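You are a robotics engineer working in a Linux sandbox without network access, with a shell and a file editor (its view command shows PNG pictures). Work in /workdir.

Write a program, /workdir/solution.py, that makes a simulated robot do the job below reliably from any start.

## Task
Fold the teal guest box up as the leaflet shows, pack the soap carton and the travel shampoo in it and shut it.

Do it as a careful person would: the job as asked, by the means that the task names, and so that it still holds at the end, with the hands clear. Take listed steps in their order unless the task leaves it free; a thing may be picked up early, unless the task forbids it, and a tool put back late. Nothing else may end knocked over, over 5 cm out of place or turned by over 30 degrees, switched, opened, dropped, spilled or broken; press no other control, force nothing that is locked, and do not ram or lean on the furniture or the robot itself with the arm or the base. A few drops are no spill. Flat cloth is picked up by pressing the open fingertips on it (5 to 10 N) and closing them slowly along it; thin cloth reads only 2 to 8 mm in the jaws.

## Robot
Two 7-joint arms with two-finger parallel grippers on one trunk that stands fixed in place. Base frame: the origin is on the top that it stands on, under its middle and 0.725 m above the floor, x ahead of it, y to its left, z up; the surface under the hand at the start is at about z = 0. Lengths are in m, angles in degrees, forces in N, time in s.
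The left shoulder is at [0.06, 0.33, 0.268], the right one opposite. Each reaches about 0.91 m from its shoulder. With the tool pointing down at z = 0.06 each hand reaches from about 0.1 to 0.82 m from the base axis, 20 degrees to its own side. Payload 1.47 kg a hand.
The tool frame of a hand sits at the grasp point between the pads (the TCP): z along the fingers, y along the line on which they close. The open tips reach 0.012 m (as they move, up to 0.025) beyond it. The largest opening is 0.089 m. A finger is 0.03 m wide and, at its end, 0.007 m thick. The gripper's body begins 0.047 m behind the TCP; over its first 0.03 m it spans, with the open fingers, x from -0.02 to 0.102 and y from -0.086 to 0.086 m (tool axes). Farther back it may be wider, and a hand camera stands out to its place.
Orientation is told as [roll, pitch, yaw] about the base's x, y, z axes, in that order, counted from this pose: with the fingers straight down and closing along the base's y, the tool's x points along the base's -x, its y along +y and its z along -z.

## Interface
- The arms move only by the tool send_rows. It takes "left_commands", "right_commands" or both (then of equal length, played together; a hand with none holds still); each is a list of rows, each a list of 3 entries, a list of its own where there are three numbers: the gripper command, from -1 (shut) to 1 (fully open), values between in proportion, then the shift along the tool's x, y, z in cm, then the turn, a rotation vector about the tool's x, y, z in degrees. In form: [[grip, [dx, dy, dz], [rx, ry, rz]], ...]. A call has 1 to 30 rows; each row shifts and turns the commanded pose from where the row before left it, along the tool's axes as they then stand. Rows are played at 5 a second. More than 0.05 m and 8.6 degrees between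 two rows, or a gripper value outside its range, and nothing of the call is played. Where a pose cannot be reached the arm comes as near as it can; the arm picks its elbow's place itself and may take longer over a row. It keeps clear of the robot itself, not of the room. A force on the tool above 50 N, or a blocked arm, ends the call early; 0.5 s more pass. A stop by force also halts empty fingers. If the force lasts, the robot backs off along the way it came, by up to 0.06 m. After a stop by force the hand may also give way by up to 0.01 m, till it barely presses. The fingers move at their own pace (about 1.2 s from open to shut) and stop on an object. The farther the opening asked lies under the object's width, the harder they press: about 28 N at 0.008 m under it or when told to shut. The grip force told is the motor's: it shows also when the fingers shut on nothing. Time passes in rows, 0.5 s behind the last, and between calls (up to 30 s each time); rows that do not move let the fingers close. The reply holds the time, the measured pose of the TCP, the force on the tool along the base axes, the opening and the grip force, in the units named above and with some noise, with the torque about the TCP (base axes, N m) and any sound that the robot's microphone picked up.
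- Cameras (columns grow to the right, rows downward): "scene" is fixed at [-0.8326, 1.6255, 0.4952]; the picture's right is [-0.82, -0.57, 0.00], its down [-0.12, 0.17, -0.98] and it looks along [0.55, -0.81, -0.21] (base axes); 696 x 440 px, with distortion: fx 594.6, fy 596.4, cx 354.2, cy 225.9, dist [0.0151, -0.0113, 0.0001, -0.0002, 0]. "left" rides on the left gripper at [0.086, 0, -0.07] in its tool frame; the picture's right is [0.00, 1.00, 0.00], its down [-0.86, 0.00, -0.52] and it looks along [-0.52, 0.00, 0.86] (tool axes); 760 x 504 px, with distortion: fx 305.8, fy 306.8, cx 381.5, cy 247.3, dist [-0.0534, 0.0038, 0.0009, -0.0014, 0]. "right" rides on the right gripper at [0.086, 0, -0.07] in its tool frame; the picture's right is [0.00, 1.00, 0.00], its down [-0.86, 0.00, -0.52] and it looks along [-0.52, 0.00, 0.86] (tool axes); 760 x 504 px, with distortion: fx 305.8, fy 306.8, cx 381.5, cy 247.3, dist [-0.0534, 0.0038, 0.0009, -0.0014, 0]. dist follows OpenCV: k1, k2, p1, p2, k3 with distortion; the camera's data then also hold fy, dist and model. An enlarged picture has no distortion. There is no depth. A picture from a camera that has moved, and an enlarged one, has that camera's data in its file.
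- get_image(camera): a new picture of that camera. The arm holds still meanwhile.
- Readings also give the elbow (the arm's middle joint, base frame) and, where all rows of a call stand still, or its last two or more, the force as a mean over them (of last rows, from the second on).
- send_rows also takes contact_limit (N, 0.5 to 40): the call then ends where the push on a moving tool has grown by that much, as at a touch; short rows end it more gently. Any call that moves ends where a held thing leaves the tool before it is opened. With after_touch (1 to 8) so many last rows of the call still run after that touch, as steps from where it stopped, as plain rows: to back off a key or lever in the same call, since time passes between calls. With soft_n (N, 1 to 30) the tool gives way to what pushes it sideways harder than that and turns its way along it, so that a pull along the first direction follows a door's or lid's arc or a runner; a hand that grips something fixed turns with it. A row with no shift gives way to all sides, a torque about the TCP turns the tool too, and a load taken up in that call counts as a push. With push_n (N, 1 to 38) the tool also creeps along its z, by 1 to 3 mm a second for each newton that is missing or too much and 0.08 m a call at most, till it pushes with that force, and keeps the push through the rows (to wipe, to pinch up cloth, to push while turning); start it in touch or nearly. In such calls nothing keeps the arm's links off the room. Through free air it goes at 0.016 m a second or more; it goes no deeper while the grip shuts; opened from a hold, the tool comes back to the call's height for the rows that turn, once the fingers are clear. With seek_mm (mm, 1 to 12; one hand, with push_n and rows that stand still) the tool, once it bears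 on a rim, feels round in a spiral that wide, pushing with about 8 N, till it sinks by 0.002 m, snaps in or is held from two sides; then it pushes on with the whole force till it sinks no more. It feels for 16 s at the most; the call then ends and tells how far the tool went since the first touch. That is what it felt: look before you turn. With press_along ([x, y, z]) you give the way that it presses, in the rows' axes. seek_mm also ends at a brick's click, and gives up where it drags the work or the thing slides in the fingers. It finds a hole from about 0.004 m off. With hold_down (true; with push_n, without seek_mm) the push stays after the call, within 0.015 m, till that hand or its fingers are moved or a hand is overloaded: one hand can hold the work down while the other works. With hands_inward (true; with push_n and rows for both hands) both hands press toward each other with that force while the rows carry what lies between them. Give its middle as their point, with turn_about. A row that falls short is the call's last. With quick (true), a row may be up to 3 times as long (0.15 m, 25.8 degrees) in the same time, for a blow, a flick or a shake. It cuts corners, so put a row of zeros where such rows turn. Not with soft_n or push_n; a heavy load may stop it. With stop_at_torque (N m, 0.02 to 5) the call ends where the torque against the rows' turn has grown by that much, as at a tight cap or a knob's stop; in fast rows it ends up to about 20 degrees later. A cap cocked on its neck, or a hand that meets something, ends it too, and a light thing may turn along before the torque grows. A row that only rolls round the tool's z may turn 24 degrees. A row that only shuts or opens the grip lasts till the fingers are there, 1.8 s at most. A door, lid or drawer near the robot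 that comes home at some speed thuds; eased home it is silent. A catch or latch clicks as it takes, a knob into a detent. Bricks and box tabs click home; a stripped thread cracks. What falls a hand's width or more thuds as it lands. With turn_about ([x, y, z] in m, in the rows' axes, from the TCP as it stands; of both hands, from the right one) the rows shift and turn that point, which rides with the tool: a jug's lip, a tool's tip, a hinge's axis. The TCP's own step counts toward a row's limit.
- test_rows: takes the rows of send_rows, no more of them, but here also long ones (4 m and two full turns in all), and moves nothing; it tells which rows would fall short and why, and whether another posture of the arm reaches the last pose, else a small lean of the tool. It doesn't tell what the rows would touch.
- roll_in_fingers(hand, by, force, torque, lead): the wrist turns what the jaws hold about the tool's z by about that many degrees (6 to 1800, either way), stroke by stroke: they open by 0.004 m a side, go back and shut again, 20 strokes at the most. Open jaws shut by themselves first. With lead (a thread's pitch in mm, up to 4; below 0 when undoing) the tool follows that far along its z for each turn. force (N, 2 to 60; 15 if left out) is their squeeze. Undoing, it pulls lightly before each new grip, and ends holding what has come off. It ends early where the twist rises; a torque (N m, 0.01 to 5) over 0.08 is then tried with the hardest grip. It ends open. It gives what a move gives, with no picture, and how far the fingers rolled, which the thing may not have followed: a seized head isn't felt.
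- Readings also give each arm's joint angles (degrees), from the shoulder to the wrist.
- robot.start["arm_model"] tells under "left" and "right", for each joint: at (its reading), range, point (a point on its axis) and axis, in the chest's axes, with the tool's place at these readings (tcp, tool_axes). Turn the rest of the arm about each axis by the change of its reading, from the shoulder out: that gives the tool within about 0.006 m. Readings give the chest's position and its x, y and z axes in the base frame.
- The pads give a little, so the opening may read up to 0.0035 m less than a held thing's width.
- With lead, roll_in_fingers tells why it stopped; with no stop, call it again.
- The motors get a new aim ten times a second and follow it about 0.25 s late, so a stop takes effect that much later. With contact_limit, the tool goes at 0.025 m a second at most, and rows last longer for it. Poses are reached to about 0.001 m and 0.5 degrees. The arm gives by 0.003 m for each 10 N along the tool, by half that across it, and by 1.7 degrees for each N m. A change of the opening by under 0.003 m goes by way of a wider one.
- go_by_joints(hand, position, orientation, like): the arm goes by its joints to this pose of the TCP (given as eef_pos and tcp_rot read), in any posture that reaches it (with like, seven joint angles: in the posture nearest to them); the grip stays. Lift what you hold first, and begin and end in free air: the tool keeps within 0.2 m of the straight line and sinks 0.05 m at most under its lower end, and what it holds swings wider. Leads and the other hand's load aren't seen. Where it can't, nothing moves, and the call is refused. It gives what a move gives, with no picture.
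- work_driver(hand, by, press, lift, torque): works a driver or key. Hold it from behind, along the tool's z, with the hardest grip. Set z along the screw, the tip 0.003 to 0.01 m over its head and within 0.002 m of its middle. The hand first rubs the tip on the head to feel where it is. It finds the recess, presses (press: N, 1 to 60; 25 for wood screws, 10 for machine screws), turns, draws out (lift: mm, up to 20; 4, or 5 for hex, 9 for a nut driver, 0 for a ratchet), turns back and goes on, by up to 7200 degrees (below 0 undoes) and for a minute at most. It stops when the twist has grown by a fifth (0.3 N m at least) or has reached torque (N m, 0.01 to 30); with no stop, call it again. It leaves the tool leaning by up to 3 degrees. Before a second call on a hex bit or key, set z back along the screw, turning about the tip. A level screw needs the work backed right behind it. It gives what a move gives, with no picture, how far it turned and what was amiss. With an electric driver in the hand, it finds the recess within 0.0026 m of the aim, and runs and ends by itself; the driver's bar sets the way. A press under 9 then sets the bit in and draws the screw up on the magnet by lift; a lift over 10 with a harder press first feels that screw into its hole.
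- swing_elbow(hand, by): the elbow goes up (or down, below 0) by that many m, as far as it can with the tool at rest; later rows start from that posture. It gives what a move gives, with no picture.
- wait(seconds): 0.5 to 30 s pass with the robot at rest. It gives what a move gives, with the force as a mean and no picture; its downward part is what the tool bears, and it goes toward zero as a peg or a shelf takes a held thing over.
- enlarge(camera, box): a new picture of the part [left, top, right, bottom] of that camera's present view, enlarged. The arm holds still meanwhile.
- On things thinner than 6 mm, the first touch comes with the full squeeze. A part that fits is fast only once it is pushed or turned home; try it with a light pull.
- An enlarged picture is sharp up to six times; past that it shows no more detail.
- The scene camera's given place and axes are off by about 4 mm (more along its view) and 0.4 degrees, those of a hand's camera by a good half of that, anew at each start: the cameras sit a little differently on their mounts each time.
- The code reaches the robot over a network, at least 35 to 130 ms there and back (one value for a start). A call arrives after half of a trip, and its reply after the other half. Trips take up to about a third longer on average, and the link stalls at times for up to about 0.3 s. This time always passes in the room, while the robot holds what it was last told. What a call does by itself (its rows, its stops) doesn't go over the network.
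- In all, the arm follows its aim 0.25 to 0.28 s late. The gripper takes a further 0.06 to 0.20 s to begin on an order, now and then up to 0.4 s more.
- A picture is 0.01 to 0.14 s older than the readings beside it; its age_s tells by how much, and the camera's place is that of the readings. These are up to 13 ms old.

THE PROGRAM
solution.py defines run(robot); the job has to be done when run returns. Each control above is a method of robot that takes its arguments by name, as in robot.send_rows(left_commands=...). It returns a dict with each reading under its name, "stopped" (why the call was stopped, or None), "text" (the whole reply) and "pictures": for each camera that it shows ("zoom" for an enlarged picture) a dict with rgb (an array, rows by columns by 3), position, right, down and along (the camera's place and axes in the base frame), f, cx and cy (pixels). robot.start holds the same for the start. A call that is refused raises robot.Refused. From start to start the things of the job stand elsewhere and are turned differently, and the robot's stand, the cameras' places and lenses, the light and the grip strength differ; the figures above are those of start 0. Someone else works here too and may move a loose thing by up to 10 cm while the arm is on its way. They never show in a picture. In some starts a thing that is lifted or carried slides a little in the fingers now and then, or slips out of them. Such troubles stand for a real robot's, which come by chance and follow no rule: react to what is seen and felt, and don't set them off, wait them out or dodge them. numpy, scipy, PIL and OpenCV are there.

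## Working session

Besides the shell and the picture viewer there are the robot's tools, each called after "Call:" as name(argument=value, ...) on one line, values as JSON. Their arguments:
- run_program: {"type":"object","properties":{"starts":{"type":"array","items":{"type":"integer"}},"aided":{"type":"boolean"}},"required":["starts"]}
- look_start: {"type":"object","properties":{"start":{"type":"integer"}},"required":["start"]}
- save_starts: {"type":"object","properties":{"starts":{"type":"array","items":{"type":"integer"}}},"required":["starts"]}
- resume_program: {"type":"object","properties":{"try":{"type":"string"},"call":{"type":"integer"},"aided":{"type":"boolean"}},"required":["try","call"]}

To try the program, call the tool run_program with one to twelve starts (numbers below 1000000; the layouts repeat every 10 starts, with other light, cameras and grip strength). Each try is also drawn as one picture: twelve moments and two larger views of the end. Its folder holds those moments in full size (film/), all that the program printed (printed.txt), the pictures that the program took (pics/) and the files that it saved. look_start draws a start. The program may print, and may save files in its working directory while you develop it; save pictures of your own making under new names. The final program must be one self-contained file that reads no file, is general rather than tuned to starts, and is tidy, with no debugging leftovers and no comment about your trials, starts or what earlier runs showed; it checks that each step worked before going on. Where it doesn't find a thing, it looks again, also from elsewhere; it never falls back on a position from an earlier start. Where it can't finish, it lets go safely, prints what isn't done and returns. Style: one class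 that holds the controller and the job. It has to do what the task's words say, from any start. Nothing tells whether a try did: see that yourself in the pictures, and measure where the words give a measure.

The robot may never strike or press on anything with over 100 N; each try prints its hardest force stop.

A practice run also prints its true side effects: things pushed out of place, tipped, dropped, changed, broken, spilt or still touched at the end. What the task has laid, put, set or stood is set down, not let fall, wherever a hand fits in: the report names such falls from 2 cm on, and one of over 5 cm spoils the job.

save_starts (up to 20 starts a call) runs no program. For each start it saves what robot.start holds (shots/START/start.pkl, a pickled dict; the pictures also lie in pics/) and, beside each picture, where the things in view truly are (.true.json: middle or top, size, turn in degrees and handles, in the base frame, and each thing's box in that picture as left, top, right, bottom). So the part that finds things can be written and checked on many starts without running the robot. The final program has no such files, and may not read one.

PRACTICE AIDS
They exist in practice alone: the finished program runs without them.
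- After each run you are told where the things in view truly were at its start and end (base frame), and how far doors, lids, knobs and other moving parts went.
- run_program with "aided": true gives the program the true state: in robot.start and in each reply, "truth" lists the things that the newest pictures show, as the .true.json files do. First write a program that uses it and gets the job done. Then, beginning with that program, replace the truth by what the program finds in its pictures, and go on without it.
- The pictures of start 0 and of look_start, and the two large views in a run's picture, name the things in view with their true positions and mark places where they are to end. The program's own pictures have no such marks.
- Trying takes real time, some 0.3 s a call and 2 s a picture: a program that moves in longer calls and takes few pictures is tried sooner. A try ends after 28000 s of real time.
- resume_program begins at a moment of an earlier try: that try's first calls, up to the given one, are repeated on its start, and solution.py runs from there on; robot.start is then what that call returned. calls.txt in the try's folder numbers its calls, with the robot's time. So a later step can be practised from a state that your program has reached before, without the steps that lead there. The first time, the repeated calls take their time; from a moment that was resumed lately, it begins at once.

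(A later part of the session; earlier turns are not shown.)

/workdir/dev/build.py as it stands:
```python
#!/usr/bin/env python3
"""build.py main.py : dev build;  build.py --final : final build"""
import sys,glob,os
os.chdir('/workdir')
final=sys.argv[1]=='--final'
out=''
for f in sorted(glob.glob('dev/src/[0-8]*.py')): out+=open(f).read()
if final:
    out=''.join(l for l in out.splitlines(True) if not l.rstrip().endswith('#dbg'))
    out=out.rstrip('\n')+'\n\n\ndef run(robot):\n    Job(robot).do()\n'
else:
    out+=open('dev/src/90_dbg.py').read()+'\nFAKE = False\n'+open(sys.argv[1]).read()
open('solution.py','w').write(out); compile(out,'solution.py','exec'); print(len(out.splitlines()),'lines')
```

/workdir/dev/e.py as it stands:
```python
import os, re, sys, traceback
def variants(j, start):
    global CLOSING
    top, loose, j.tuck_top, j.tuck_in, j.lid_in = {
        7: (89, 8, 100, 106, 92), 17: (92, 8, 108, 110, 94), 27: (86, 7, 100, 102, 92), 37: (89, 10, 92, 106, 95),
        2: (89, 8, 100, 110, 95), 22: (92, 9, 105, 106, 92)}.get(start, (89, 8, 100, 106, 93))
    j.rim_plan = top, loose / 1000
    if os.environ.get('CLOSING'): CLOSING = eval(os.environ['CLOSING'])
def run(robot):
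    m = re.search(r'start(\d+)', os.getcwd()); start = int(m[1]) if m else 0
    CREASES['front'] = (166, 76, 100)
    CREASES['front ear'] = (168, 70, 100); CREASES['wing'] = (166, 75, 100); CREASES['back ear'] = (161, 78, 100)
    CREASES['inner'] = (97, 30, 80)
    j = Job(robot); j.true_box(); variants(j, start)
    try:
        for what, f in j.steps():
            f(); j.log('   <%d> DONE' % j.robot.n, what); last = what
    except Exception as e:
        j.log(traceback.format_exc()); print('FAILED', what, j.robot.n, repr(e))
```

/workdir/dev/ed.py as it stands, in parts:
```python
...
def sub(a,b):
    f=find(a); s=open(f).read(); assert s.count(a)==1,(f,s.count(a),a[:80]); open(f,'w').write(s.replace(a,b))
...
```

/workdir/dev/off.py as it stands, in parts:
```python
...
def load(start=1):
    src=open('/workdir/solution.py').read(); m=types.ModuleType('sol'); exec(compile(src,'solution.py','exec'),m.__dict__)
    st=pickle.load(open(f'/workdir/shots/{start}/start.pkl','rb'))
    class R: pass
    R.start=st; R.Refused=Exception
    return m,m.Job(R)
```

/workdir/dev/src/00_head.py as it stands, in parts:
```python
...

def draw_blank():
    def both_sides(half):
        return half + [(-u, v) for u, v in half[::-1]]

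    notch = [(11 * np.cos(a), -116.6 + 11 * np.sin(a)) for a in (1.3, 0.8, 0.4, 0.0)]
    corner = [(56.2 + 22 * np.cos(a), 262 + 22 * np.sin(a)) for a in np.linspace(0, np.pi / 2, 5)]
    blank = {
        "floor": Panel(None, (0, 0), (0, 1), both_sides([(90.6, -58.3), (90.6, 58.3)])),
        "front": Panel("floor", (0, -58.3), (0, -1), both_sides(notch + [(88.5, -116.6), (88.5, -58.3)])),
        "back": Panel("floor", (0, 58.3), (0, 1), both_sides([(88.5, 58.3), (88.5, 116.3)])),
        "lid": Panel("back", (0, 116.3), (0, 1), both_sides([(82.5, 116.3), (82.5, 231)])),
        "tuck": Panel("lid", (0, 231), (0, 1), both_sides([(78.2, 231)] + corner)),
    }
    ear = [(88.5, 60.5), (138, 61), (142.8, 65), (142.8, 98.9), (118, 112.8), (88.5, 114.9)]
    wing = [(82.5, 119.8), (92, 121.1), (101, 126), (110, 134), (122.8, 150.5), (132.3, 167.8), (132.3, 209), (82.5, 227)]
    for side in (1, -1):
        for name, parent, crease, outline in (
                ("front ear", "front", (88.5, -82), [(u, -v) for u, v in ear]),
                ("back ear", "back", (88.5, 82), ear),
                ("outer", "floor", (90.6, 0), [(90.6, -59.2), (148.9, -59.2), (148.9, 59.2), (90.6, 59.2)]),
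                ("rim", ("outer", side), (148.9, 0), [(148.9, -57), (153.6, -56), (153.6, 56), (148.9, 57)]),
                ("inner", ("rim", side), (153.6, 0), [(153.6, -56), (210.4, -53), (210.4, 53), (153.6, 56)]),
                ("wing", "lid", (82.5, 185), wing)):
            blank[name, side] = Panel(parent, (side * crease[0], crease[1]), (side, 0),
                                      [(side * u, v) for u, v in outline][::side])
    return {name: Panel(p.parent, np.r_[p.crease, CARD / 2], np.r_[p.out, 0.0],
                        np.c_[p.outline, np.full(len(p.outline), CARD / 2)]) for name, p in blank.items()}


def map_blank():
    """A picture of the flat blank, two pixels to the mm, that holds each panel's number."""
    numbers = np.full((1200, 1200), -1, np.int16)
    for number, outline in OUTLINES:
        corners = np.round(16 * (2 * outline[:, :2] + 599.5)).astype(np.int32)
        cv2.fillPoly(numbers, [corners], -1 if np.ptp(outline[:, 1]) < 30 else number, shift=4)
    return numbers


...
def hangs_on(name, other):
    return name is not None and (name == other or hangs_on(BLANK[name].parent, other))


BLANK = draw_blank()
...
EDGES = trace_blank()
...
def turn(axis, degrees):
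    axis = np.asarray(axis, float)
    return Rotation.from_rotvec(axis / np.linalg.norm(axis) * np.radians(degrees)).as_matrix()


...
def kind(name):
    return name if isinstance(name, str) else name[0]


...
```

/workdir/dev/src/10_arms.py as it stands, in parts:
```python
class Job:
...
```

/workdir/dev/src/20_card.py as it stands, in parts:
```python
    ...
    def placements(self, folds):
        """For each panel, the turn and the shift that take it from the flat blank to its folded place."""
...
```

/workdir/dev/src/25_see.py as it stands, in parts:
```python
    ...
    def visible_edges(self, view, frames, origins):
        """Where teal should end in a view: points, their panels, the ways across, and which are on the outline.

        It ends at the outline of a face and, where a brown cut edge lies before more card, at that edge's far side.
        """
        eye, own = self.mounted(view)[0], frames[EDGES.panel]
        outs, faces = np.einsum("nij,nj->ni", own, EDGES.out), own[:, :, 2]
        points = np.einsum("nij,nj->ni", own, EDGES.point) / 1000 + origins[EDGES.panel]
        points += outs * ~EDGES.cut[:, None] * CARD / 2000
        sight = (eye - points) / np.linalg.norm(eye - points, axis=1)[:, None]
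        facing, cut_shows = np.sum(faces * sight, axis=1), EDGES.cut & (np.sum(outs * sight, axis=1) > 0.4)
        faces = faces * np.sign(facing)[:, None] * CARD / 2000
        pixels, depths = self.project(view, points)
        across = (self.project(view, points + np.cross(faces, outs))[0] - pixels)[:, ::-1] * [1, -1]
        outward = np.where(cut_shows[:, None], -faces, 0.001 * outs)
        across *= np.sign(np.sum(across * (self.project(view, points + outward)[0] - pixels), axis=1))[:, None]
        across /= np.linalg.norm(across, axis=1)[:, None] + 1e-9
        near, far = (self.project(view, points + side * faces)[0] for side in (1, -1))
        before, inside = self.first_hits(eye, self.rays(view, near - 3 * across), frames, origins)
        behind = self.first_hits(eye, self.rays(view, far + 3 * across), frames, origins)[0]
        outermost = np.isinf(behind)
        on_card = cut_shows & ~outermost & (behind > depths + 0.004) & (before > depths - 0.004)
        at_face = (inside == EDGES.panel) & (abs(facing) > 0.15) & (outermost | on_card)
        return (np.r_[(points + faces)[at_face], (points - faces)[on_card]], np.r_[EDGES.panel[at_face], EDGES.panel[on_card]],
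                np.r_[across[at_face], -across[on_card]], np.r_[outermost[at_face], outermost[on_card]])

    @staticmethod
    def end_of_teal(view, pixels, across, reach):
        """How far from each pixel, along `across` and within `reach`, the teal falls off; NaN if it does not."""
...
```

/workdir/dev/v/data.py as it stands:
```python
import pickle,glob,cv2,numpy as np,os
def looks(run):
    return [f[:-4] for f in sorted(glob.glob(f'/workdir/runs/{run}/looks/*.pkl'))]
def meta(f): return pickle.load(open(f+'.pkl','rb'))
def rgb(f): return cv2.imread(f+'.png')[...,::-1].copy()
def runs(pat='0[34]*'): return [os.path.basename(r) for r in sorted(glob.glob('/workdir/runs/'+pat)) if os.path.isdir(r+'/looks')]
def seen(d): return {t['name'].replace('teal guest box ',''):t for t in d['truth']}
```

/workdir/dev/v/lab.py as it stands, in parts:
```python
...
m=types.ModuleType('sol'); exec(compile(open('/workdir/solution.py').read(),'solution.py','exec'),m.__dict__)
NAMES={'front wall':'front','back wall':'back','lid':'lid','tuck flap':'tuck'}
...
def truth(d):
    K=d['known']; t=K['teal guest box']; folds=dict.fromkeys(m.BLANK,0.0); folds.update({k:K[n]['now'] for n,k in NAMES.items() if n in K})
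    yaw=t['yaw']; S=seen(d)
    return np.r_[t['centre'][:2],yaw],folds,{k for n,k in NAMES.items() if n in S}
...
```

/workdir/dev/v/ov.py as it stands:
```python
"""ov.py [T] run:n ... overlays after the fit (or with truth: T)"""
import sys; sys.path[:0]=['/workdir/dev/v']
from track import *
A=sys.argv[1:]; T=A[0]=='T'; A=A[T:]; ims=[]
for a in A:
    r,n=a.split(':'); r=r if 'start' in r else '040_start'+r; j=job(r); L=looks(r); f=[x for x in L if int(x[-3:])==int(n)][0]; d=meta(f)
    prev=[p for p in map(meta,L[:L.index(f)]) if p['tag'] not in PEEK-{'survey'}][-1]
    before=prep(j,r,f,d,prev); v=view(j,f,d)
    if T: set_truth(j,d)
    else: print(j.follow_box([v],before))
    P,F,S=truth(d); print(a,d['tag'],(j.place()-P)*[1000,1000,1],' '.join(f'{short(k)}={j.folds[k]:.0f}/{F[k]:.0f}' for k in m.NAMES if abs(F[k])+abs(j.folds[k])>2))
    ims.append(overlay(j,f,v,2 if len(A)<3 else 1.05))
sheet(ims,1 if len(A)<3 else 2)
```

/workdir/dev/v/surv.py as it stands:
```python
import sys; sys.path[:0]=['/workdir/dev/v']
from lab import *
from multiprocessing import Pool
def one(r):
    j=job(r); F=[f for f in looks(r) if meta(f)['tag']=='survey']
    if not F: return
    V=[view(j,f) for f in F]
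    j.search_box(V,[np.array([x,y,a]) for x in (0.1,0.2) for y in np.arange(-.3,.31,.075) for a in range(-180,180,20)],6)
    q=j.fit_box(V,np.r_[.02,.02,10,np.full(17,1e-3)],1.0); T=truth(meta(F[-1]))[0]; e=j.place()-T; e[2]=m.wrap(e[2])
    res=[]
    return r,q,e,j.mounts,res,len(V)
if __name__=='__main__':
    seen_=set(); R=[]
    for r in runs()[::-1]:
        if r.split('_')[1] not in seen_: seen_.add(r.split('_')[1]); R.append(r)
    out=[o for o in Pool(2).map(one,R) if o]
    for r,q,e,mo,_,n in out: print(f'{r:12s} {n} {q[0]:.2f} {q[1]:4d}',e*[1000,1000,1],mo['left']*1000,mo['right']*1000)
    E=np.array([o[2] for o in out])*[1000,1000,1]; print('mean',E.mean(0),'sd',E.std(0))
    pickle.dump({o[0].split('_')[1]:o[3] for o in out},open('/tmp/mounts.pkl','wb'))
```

```bash
cd /workdir/dev; cat > /tmp/t.py <<'EOF'
import sys; sys.path[:0]=['/workdir/dev/v']
from lab import *
np.set_printoptions(precision=2)
A={}
for r in runs('039*')+runs('040*'):
    for f in looks(r):
        d=meta(f); S=seen(d)
        if 'teal guest box' not in S: continue
        p,F,_=truth(d); R=m.turn(m.Z,p[2]); c=np.r_[p[:2],0]
        pl=m.Job.placements(None,F)
        for n,k in NAMES.items():
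            if n in S and m.BLANK[k].parent=='floor' or n in S and all(abs(F[a])<1 for a in m.NAMES if m.hangs_on(m.BLANK[k].parent,a)):
                q=1000*(np.array(S[n]['pivot'])-c)@R; A.setdefault(m.kind(k),[]).append(q*[k[1] if not isinstance(k,str) else 1,1,1])
        if 'lid' in S and 'back wall' in S and F['back']>80: A.setdefault('lid up',[]).append(1000*(np.array(S['lid']['pivot'])-c)@R-(pl['back'][0]@m.BLANK['lid'].crease+pl['back'][1]))
        for s,w in((1,'right'),(-1,'left')):
            if w+' front ear' in S and 'front wall' in S and F['front']>70: A.setdefault('ear up',[]).append([s,1,1]*(1000*(np.array(S[w+' front ear']['pivot'])-c)@R-(pl['front'][0]@m.BLANK['front ear',s].crease+pl['front'][1])))
for k,v in A.items(): print(k,len(v),np.mean(v,0))
EOF
python3 /tmp/t.py;  python3 v/ov.py T 3:396 3:140; python3 -c "
import cv2; a=cv2.imread('/tmp/a.png'); cv2.imwrite('/tmp/a.png',np.vstack([cv2.resize(a[150:400,480:1040],None,fx=2.7,fy=2.7,interpolation=cv2.INTER_CUBIC)[:,:1500],a[1008:1800,:1500]])) if (np:=__import__('numpy')) else 0"
```

```text
front 1235 [ -0.02 -58.48   1.07]
back 1556 [ 0.05 58.47  1.21]
front ear 394 [ 88.44 -87.84   1.  ]
back ear 1820 [88.41 88.02  1.07]
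outer 3111 [90.78  0.    1.14]
rim 1339 [148.84   0.07   1.12]
inner 1161 [153.56   0.01   1.11]
wing 427 [ 82.56 172.95   1.  ]
lid 282 [  0.08 116.51   1.02]
tuck 45 [  0.42 231.27   1.  ]
ear up 1738 [-0.11 -0.71  5.72]
lid up 346 [0.23 0.08 0.24]
3:396 overview<crease_lid_flaps [0. 0. 0.] Fr=84/84 Ba=88/88 Li=-41/-41 Tu=-1/-1 fe+=90/90 be+=90/90 o+=90/90 r+=89/89 i+=91/91 fe-=90/90 be-=90/90 o-=90/90 r-=88/88 i-=92/92
3:140 carry [ 0.  0. -0.] Fr=81/81 fe+=-23/-23 fe-=-23/-23 be-=54/54
```

View /tmp/a.png

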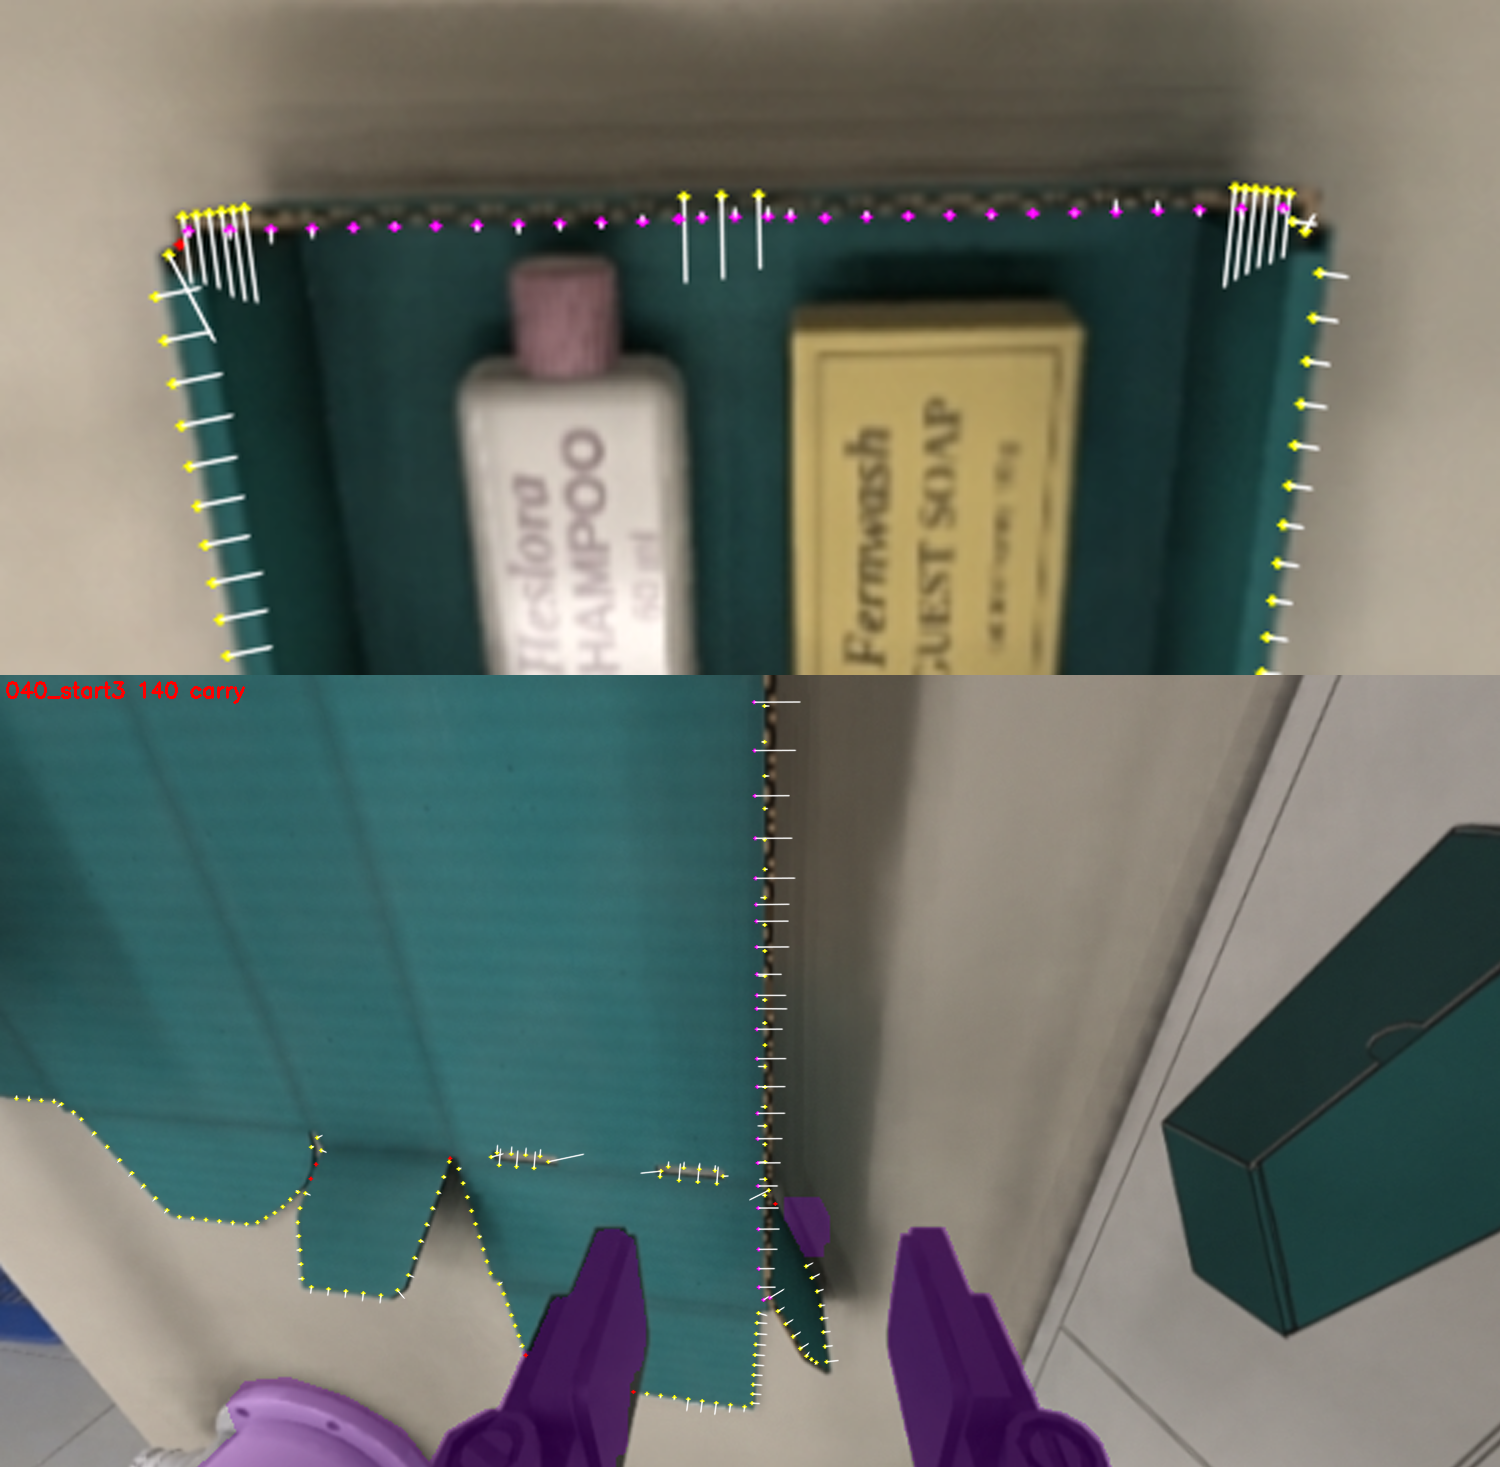

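```bash
cd /workdir/dev; python3 - <<'EOF'
from ed import *
sub('''        on_card = cut_shows & ~outermost & (behind > depths + 0.004) & (before > depths - 0.004)
        at_face = (inside == EDGES.panel) & (abs(facing) > 0.15) & (outermost | on_card)
''','''        on_card = cut_shows & ~outermost & (behind > depths + 0.004) & (before > depths - 0.004)
        at_face = (inside == EDGES.panel) & (abs(facing) > 0.15) & (outermost | on_card)
        apart = pixels[at_face, None] - pixels[cut_shows]
        at_face[at_face] = ~np.any((abs(np.sum(apart * across[cut_shows], axis=2)) < 3 + 0.6 / depths[cut_shows])
                                   & (np.linalg.norm(apart, axis=2) < 4 + 1.3 / depths[cut_shows])
                                   & (depths[at_face, None] > depths[cut_shows] + 0.008), axis=1)
''')
s=open('src/00_head.py').read()
i=s.index('def draw_blank'); k=s.index('def map_blank')
b=s[i:k].replace('58.3','58.5').replace('90.6','90.75').replace('116.3','116.5').replace('231','231.3').replace('(88.5, -82)','(88.5, -88)').replace('(88.5, 82)','(88.5, 88)')
open('src/00_head.py','w').write(s[:i]+b+s[k:])
EOF
python3 build.py dev/e.py; python3 v/surv.py | tail -1; python3 v/track.py 040 | cut -c1-130 | grep -v "^ *$" | grep -v "drag\|check_item"; cat > v/hand.py <<'EOF'
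import sys; sys.path[:0]=['/workdir/dev/v']
from lab import *
out=pickle.load(open('/tmp/track.pkl','rb')); A={}
for o in out:
    if o['tag'] in('check_box<fold_flap','check_box<pinch','carry','drag','check_box<drag','crease_rim','sweep_front_ear') and o['q'][1]>90:
        d=meta(o['f']); T=truth(d)[0]; e=m.turn(m.Z,T[2])@np.r_[o['e'][:2],0]; ax=d['poses'][d['hand']][1]
        A.setdefault((o['f'].split('/')[-3],d['hand']),[]).append(np.r_[(e@ax)[:2],o['e'][2],e[:2]])
for k,v in A.items(): print(k,len(v),'tool',np.mean(v,0)[:3],'sd',np.std(v,0)[:3],'world',np.mean(v,0)[3:],np.std(v,0)[3:])
EOF
python3 v/hand.py
```

```text
1652 lines
mean [-0.5 -0.1 -0.2] sd [0.8 0.6 0.3]
       lid:8/9(8)
held                     n= 37 mean [0. 0. 0.] p90 [1.1 0.9 0.5] max [1.7 1.6 0.6] share 0.59/0.00 n 39/0 t=0.07
set_down                 n= 37 mean [0. 0. 0.] p90 [1.4 1.6 0.5] max [5.3 2.4 0.7] share 0.65/0.00 n 43/0 t=0.08
check_box<fold_flap      n= 61 mean [-0.5  0.6 -0.1] p90 [1.2 1.6 0.5] max [2.1 2.8 0.7] share 0.94/0.90 n 139/95 t=0.08
fold_flap                n= 61 mean [-0.6  1.1 -0.1] p90 [2.2 2.  0.7] max [3.  2.8 1.1] share 0.91/0.76 n 112/55 t=0.14
       front ear:28/33(29) back ear:4/6(5) inner:6/13(13) front:1/1(10)
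check_box<pinch          n= 86 mean [-0.4  0.2 -0. ] p90 [1.7 2.1 0.5] max [11.2 13.8  8. ] share 0.89/0.00 n 113/0 t=0.10
       back ear:3/27(3) outer:1/43(0) rim:2/22(2) back:1/43(1) inner:2/41(2) front ear:2/8(0) wing:1/8(0) lid:4/8(4)
carry                    n= 16 mean [-0.1  0.  -0. ] p90 [1.  1.8 0.4] max [1.3 2.1 0.6] share 0.94/0.86 n 109/86 t=0.08
sweep_front_ear          n= 22 mean [-0.3  0.7  0.1] p90 [1.2 1.4 0.4] max [1.5 1.6 0.4] share 0.88/0.81 n 130/119 t=0.15
       front ear:5/7(7) front:1/3(0)
crease_rim               n= 22 mean [-0.5  0.1  0.1] p90 [1.1 0.9 0.4] max [2.1 1.6 0.7] share 0.85/0.78 n 115/99 t=0.15
       rim:2/5(2) inner:4/5(4)
lock_side                n= 24 mean [-0.2  1.5  0.1] p90 [22.   3.7  2.9] max [37.8  4.9  6.9] share 0.63/0.21 n 34/11 t=0.14
       back ear:5/8(6) outer:10/50(11) rim:54/79(53) inner:9/63(9) front ear:3/8(3) back:5/6(1)
lock_walls               n=  9 mean [-1.2  0.3 -0.1] p90 [1.5 1.4 0.5] max [1.6 1.8 0.8] share 0.79/0.75 n 80/76 t=0.08
overview<crease_lid_flap n=  9 mean [ 0.1  0.3 -0.1] p90 [0.9 1.7 0.6] max [1.4 2.  0.7] share 0.88/0.81 n 97/91 t=0.08
       front:1/3(0)
sweep_wing               n= 18 mean [-0.6  0.5 -0.3] p90 [2.1 1.6 0.5] max [2.2 1.7 0.6] share 0.90/0.83 n 70/67 t=0.14
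       wing:9/10(9) lid:1/2(1) front ear:6/7(0)
crease_lid_flaps         n=  9 mean [ 0.3 -0.9 -0.2] p90 [1.8 2.4 0.5] max [1.9 3.  0.6] share 0.95/0.95 n 56/55 t=0.14
       back:3/3(4) lid:4/4(4) front:3/4(3)
check_box<shut_lid       n=  9 mean [ 0.2  2.3 -0.2] p90 [1.4 2.9 0.4] max [1.7 3.  0.5] share 0.94/0.92 n 69/67 t=0.08
shut_lid                 n= 27 mean [-0.1  1.3 -0.1] p90 [1.4 2.3 0.4] max [1.4 2.9 0.4] share 0.97/0.76 n 84/19 t=0.12
       rim:7/7(7) inner:7/7(7) wing:1/3(4) lid:2/3(56) tuck:26/85(66)
('040_start1', 'right') 9 tool [-0.6 -0.1 -0. ] sd [0.3 0.8 0.2] world [-0.4  0.8] [0.3 0.4]
('040_start1', 'left') 11 tool [-0.4 -0.9 -0.1] sd [0.5 0.4 0.2] world [-0.8 -0.5] [0.4 0.6]
('040_start17', 'left') 9 tool [-0.   0.5 -0.2] sd [0.6 0.6 0.2] world [ 0.8 -0.1] [0.3 0.5]
('040_start17', 'right') 6 tool [ 0.5 -0.  -0. ] sd [0.3 0.7 0.1] world [ 0.5 -0.7] [0.2 0.4]
('040_start2', 'left') 13 tool [-0.6 -0.9 -0.1] sd [0.8 1.  0.3] world [-1.3 -0.9] [0.5 0.4]
('040_start2', 'right') 6 tool [-0.8  1.3  0.3] sd [0.4 1.4 0.2] world [-1.5  0.9] [1.  0.3]
('040_start22', 'left') 11 tool [-0.7  0.1 -0.1] sd [0.4 0.2 0.2] world [ 0.2 -0.5] [0.5 0.3]
('040_start22', 'right') 6 tool [ 0.   0.4 -0.1] sd [0.2 0.5 0.2] world [-0.4 -0. ] [0.6 0.2]
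('040_start27', 'left') 9 tool [-0.5  0.1 -0.3] sd [0.8 0.9 0.2] world [-0.1 -1. ] [0.4 0.7]
('040_start27', 'right') 6 tool [-0.1  1.1 -0.2] sd [0.7 0.4 0.2] world [-1.1 -0.4] [0.4 0.6]
('040_start3', 'left') 11 tool [-0.5  1.  -0.1] sd [0.9 0.3 0.2] world [ 0.9 -0.7] [0.5 0.7]
('040_start3', 'right') 7 tool [ 0.9 -0.1  0.1] sd [0.4 0.7 0.2] world [ 0.4 -1. ] [0.4 0.3]
('040_start37', 'left') 9 tool [ 0.3 -0.6  0. ] sd [0.6 0.7 0.3] world [-0.9  0.1] [0.5 0.5]
('040_start37', 'right') 6 tool [-0.6  0.8  0.3] sd [0.4 0.9 0.2] world [-1.   0.6] [0.6 0.4]
('040_start4', 'right') 7 tool [-0.1  0.8  0.1] sd [0.5 0.9 0.2] world [-0.8  0.3] [0.9 0.4]
('040_start4', 'left') 10 tool [-0.4 -1.1 -0.2] sd [0.8 0.5 0.2] world [-1.2 -0.7] [0.4 0.4]
('040_start6', 'left') 9 tool [-0.4 -0.3 -0.1] sd [0.8 0.8 0.2] world [-0.2 -0.8] [0.7 0.5]
('040_start6', 'right') 6 tool [0.3 0.9 0.2] sd [0.7 0.4 0.2] world [-1.2 -0.1] [0.4 0.3]
('040_start7', 'left') 9 tool [-0.6  0.  -0.2] sd [0.9 0.7 0.3] world [ 0.1 -0.9] [0.5 0.7]
('040_start7', 'right') 6 tool [ 0.   0.7 -0.1] sd [0.3 0.6 0.2] world [-0.8 -0.2] [0.4 0.4]
('040_start9', 'right') 9 tool [ 0.6 -0.   0. ] sd [0.4 0.3 0.2] world [ 0.3 -0.6] [0.4 0.3]
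('040_start9', 'left') 12 tool [ 0.   0.7 -0.2] sd [0.8 0.6 0.2] world [ 1.  -0.5] [0.4 0.4]
```

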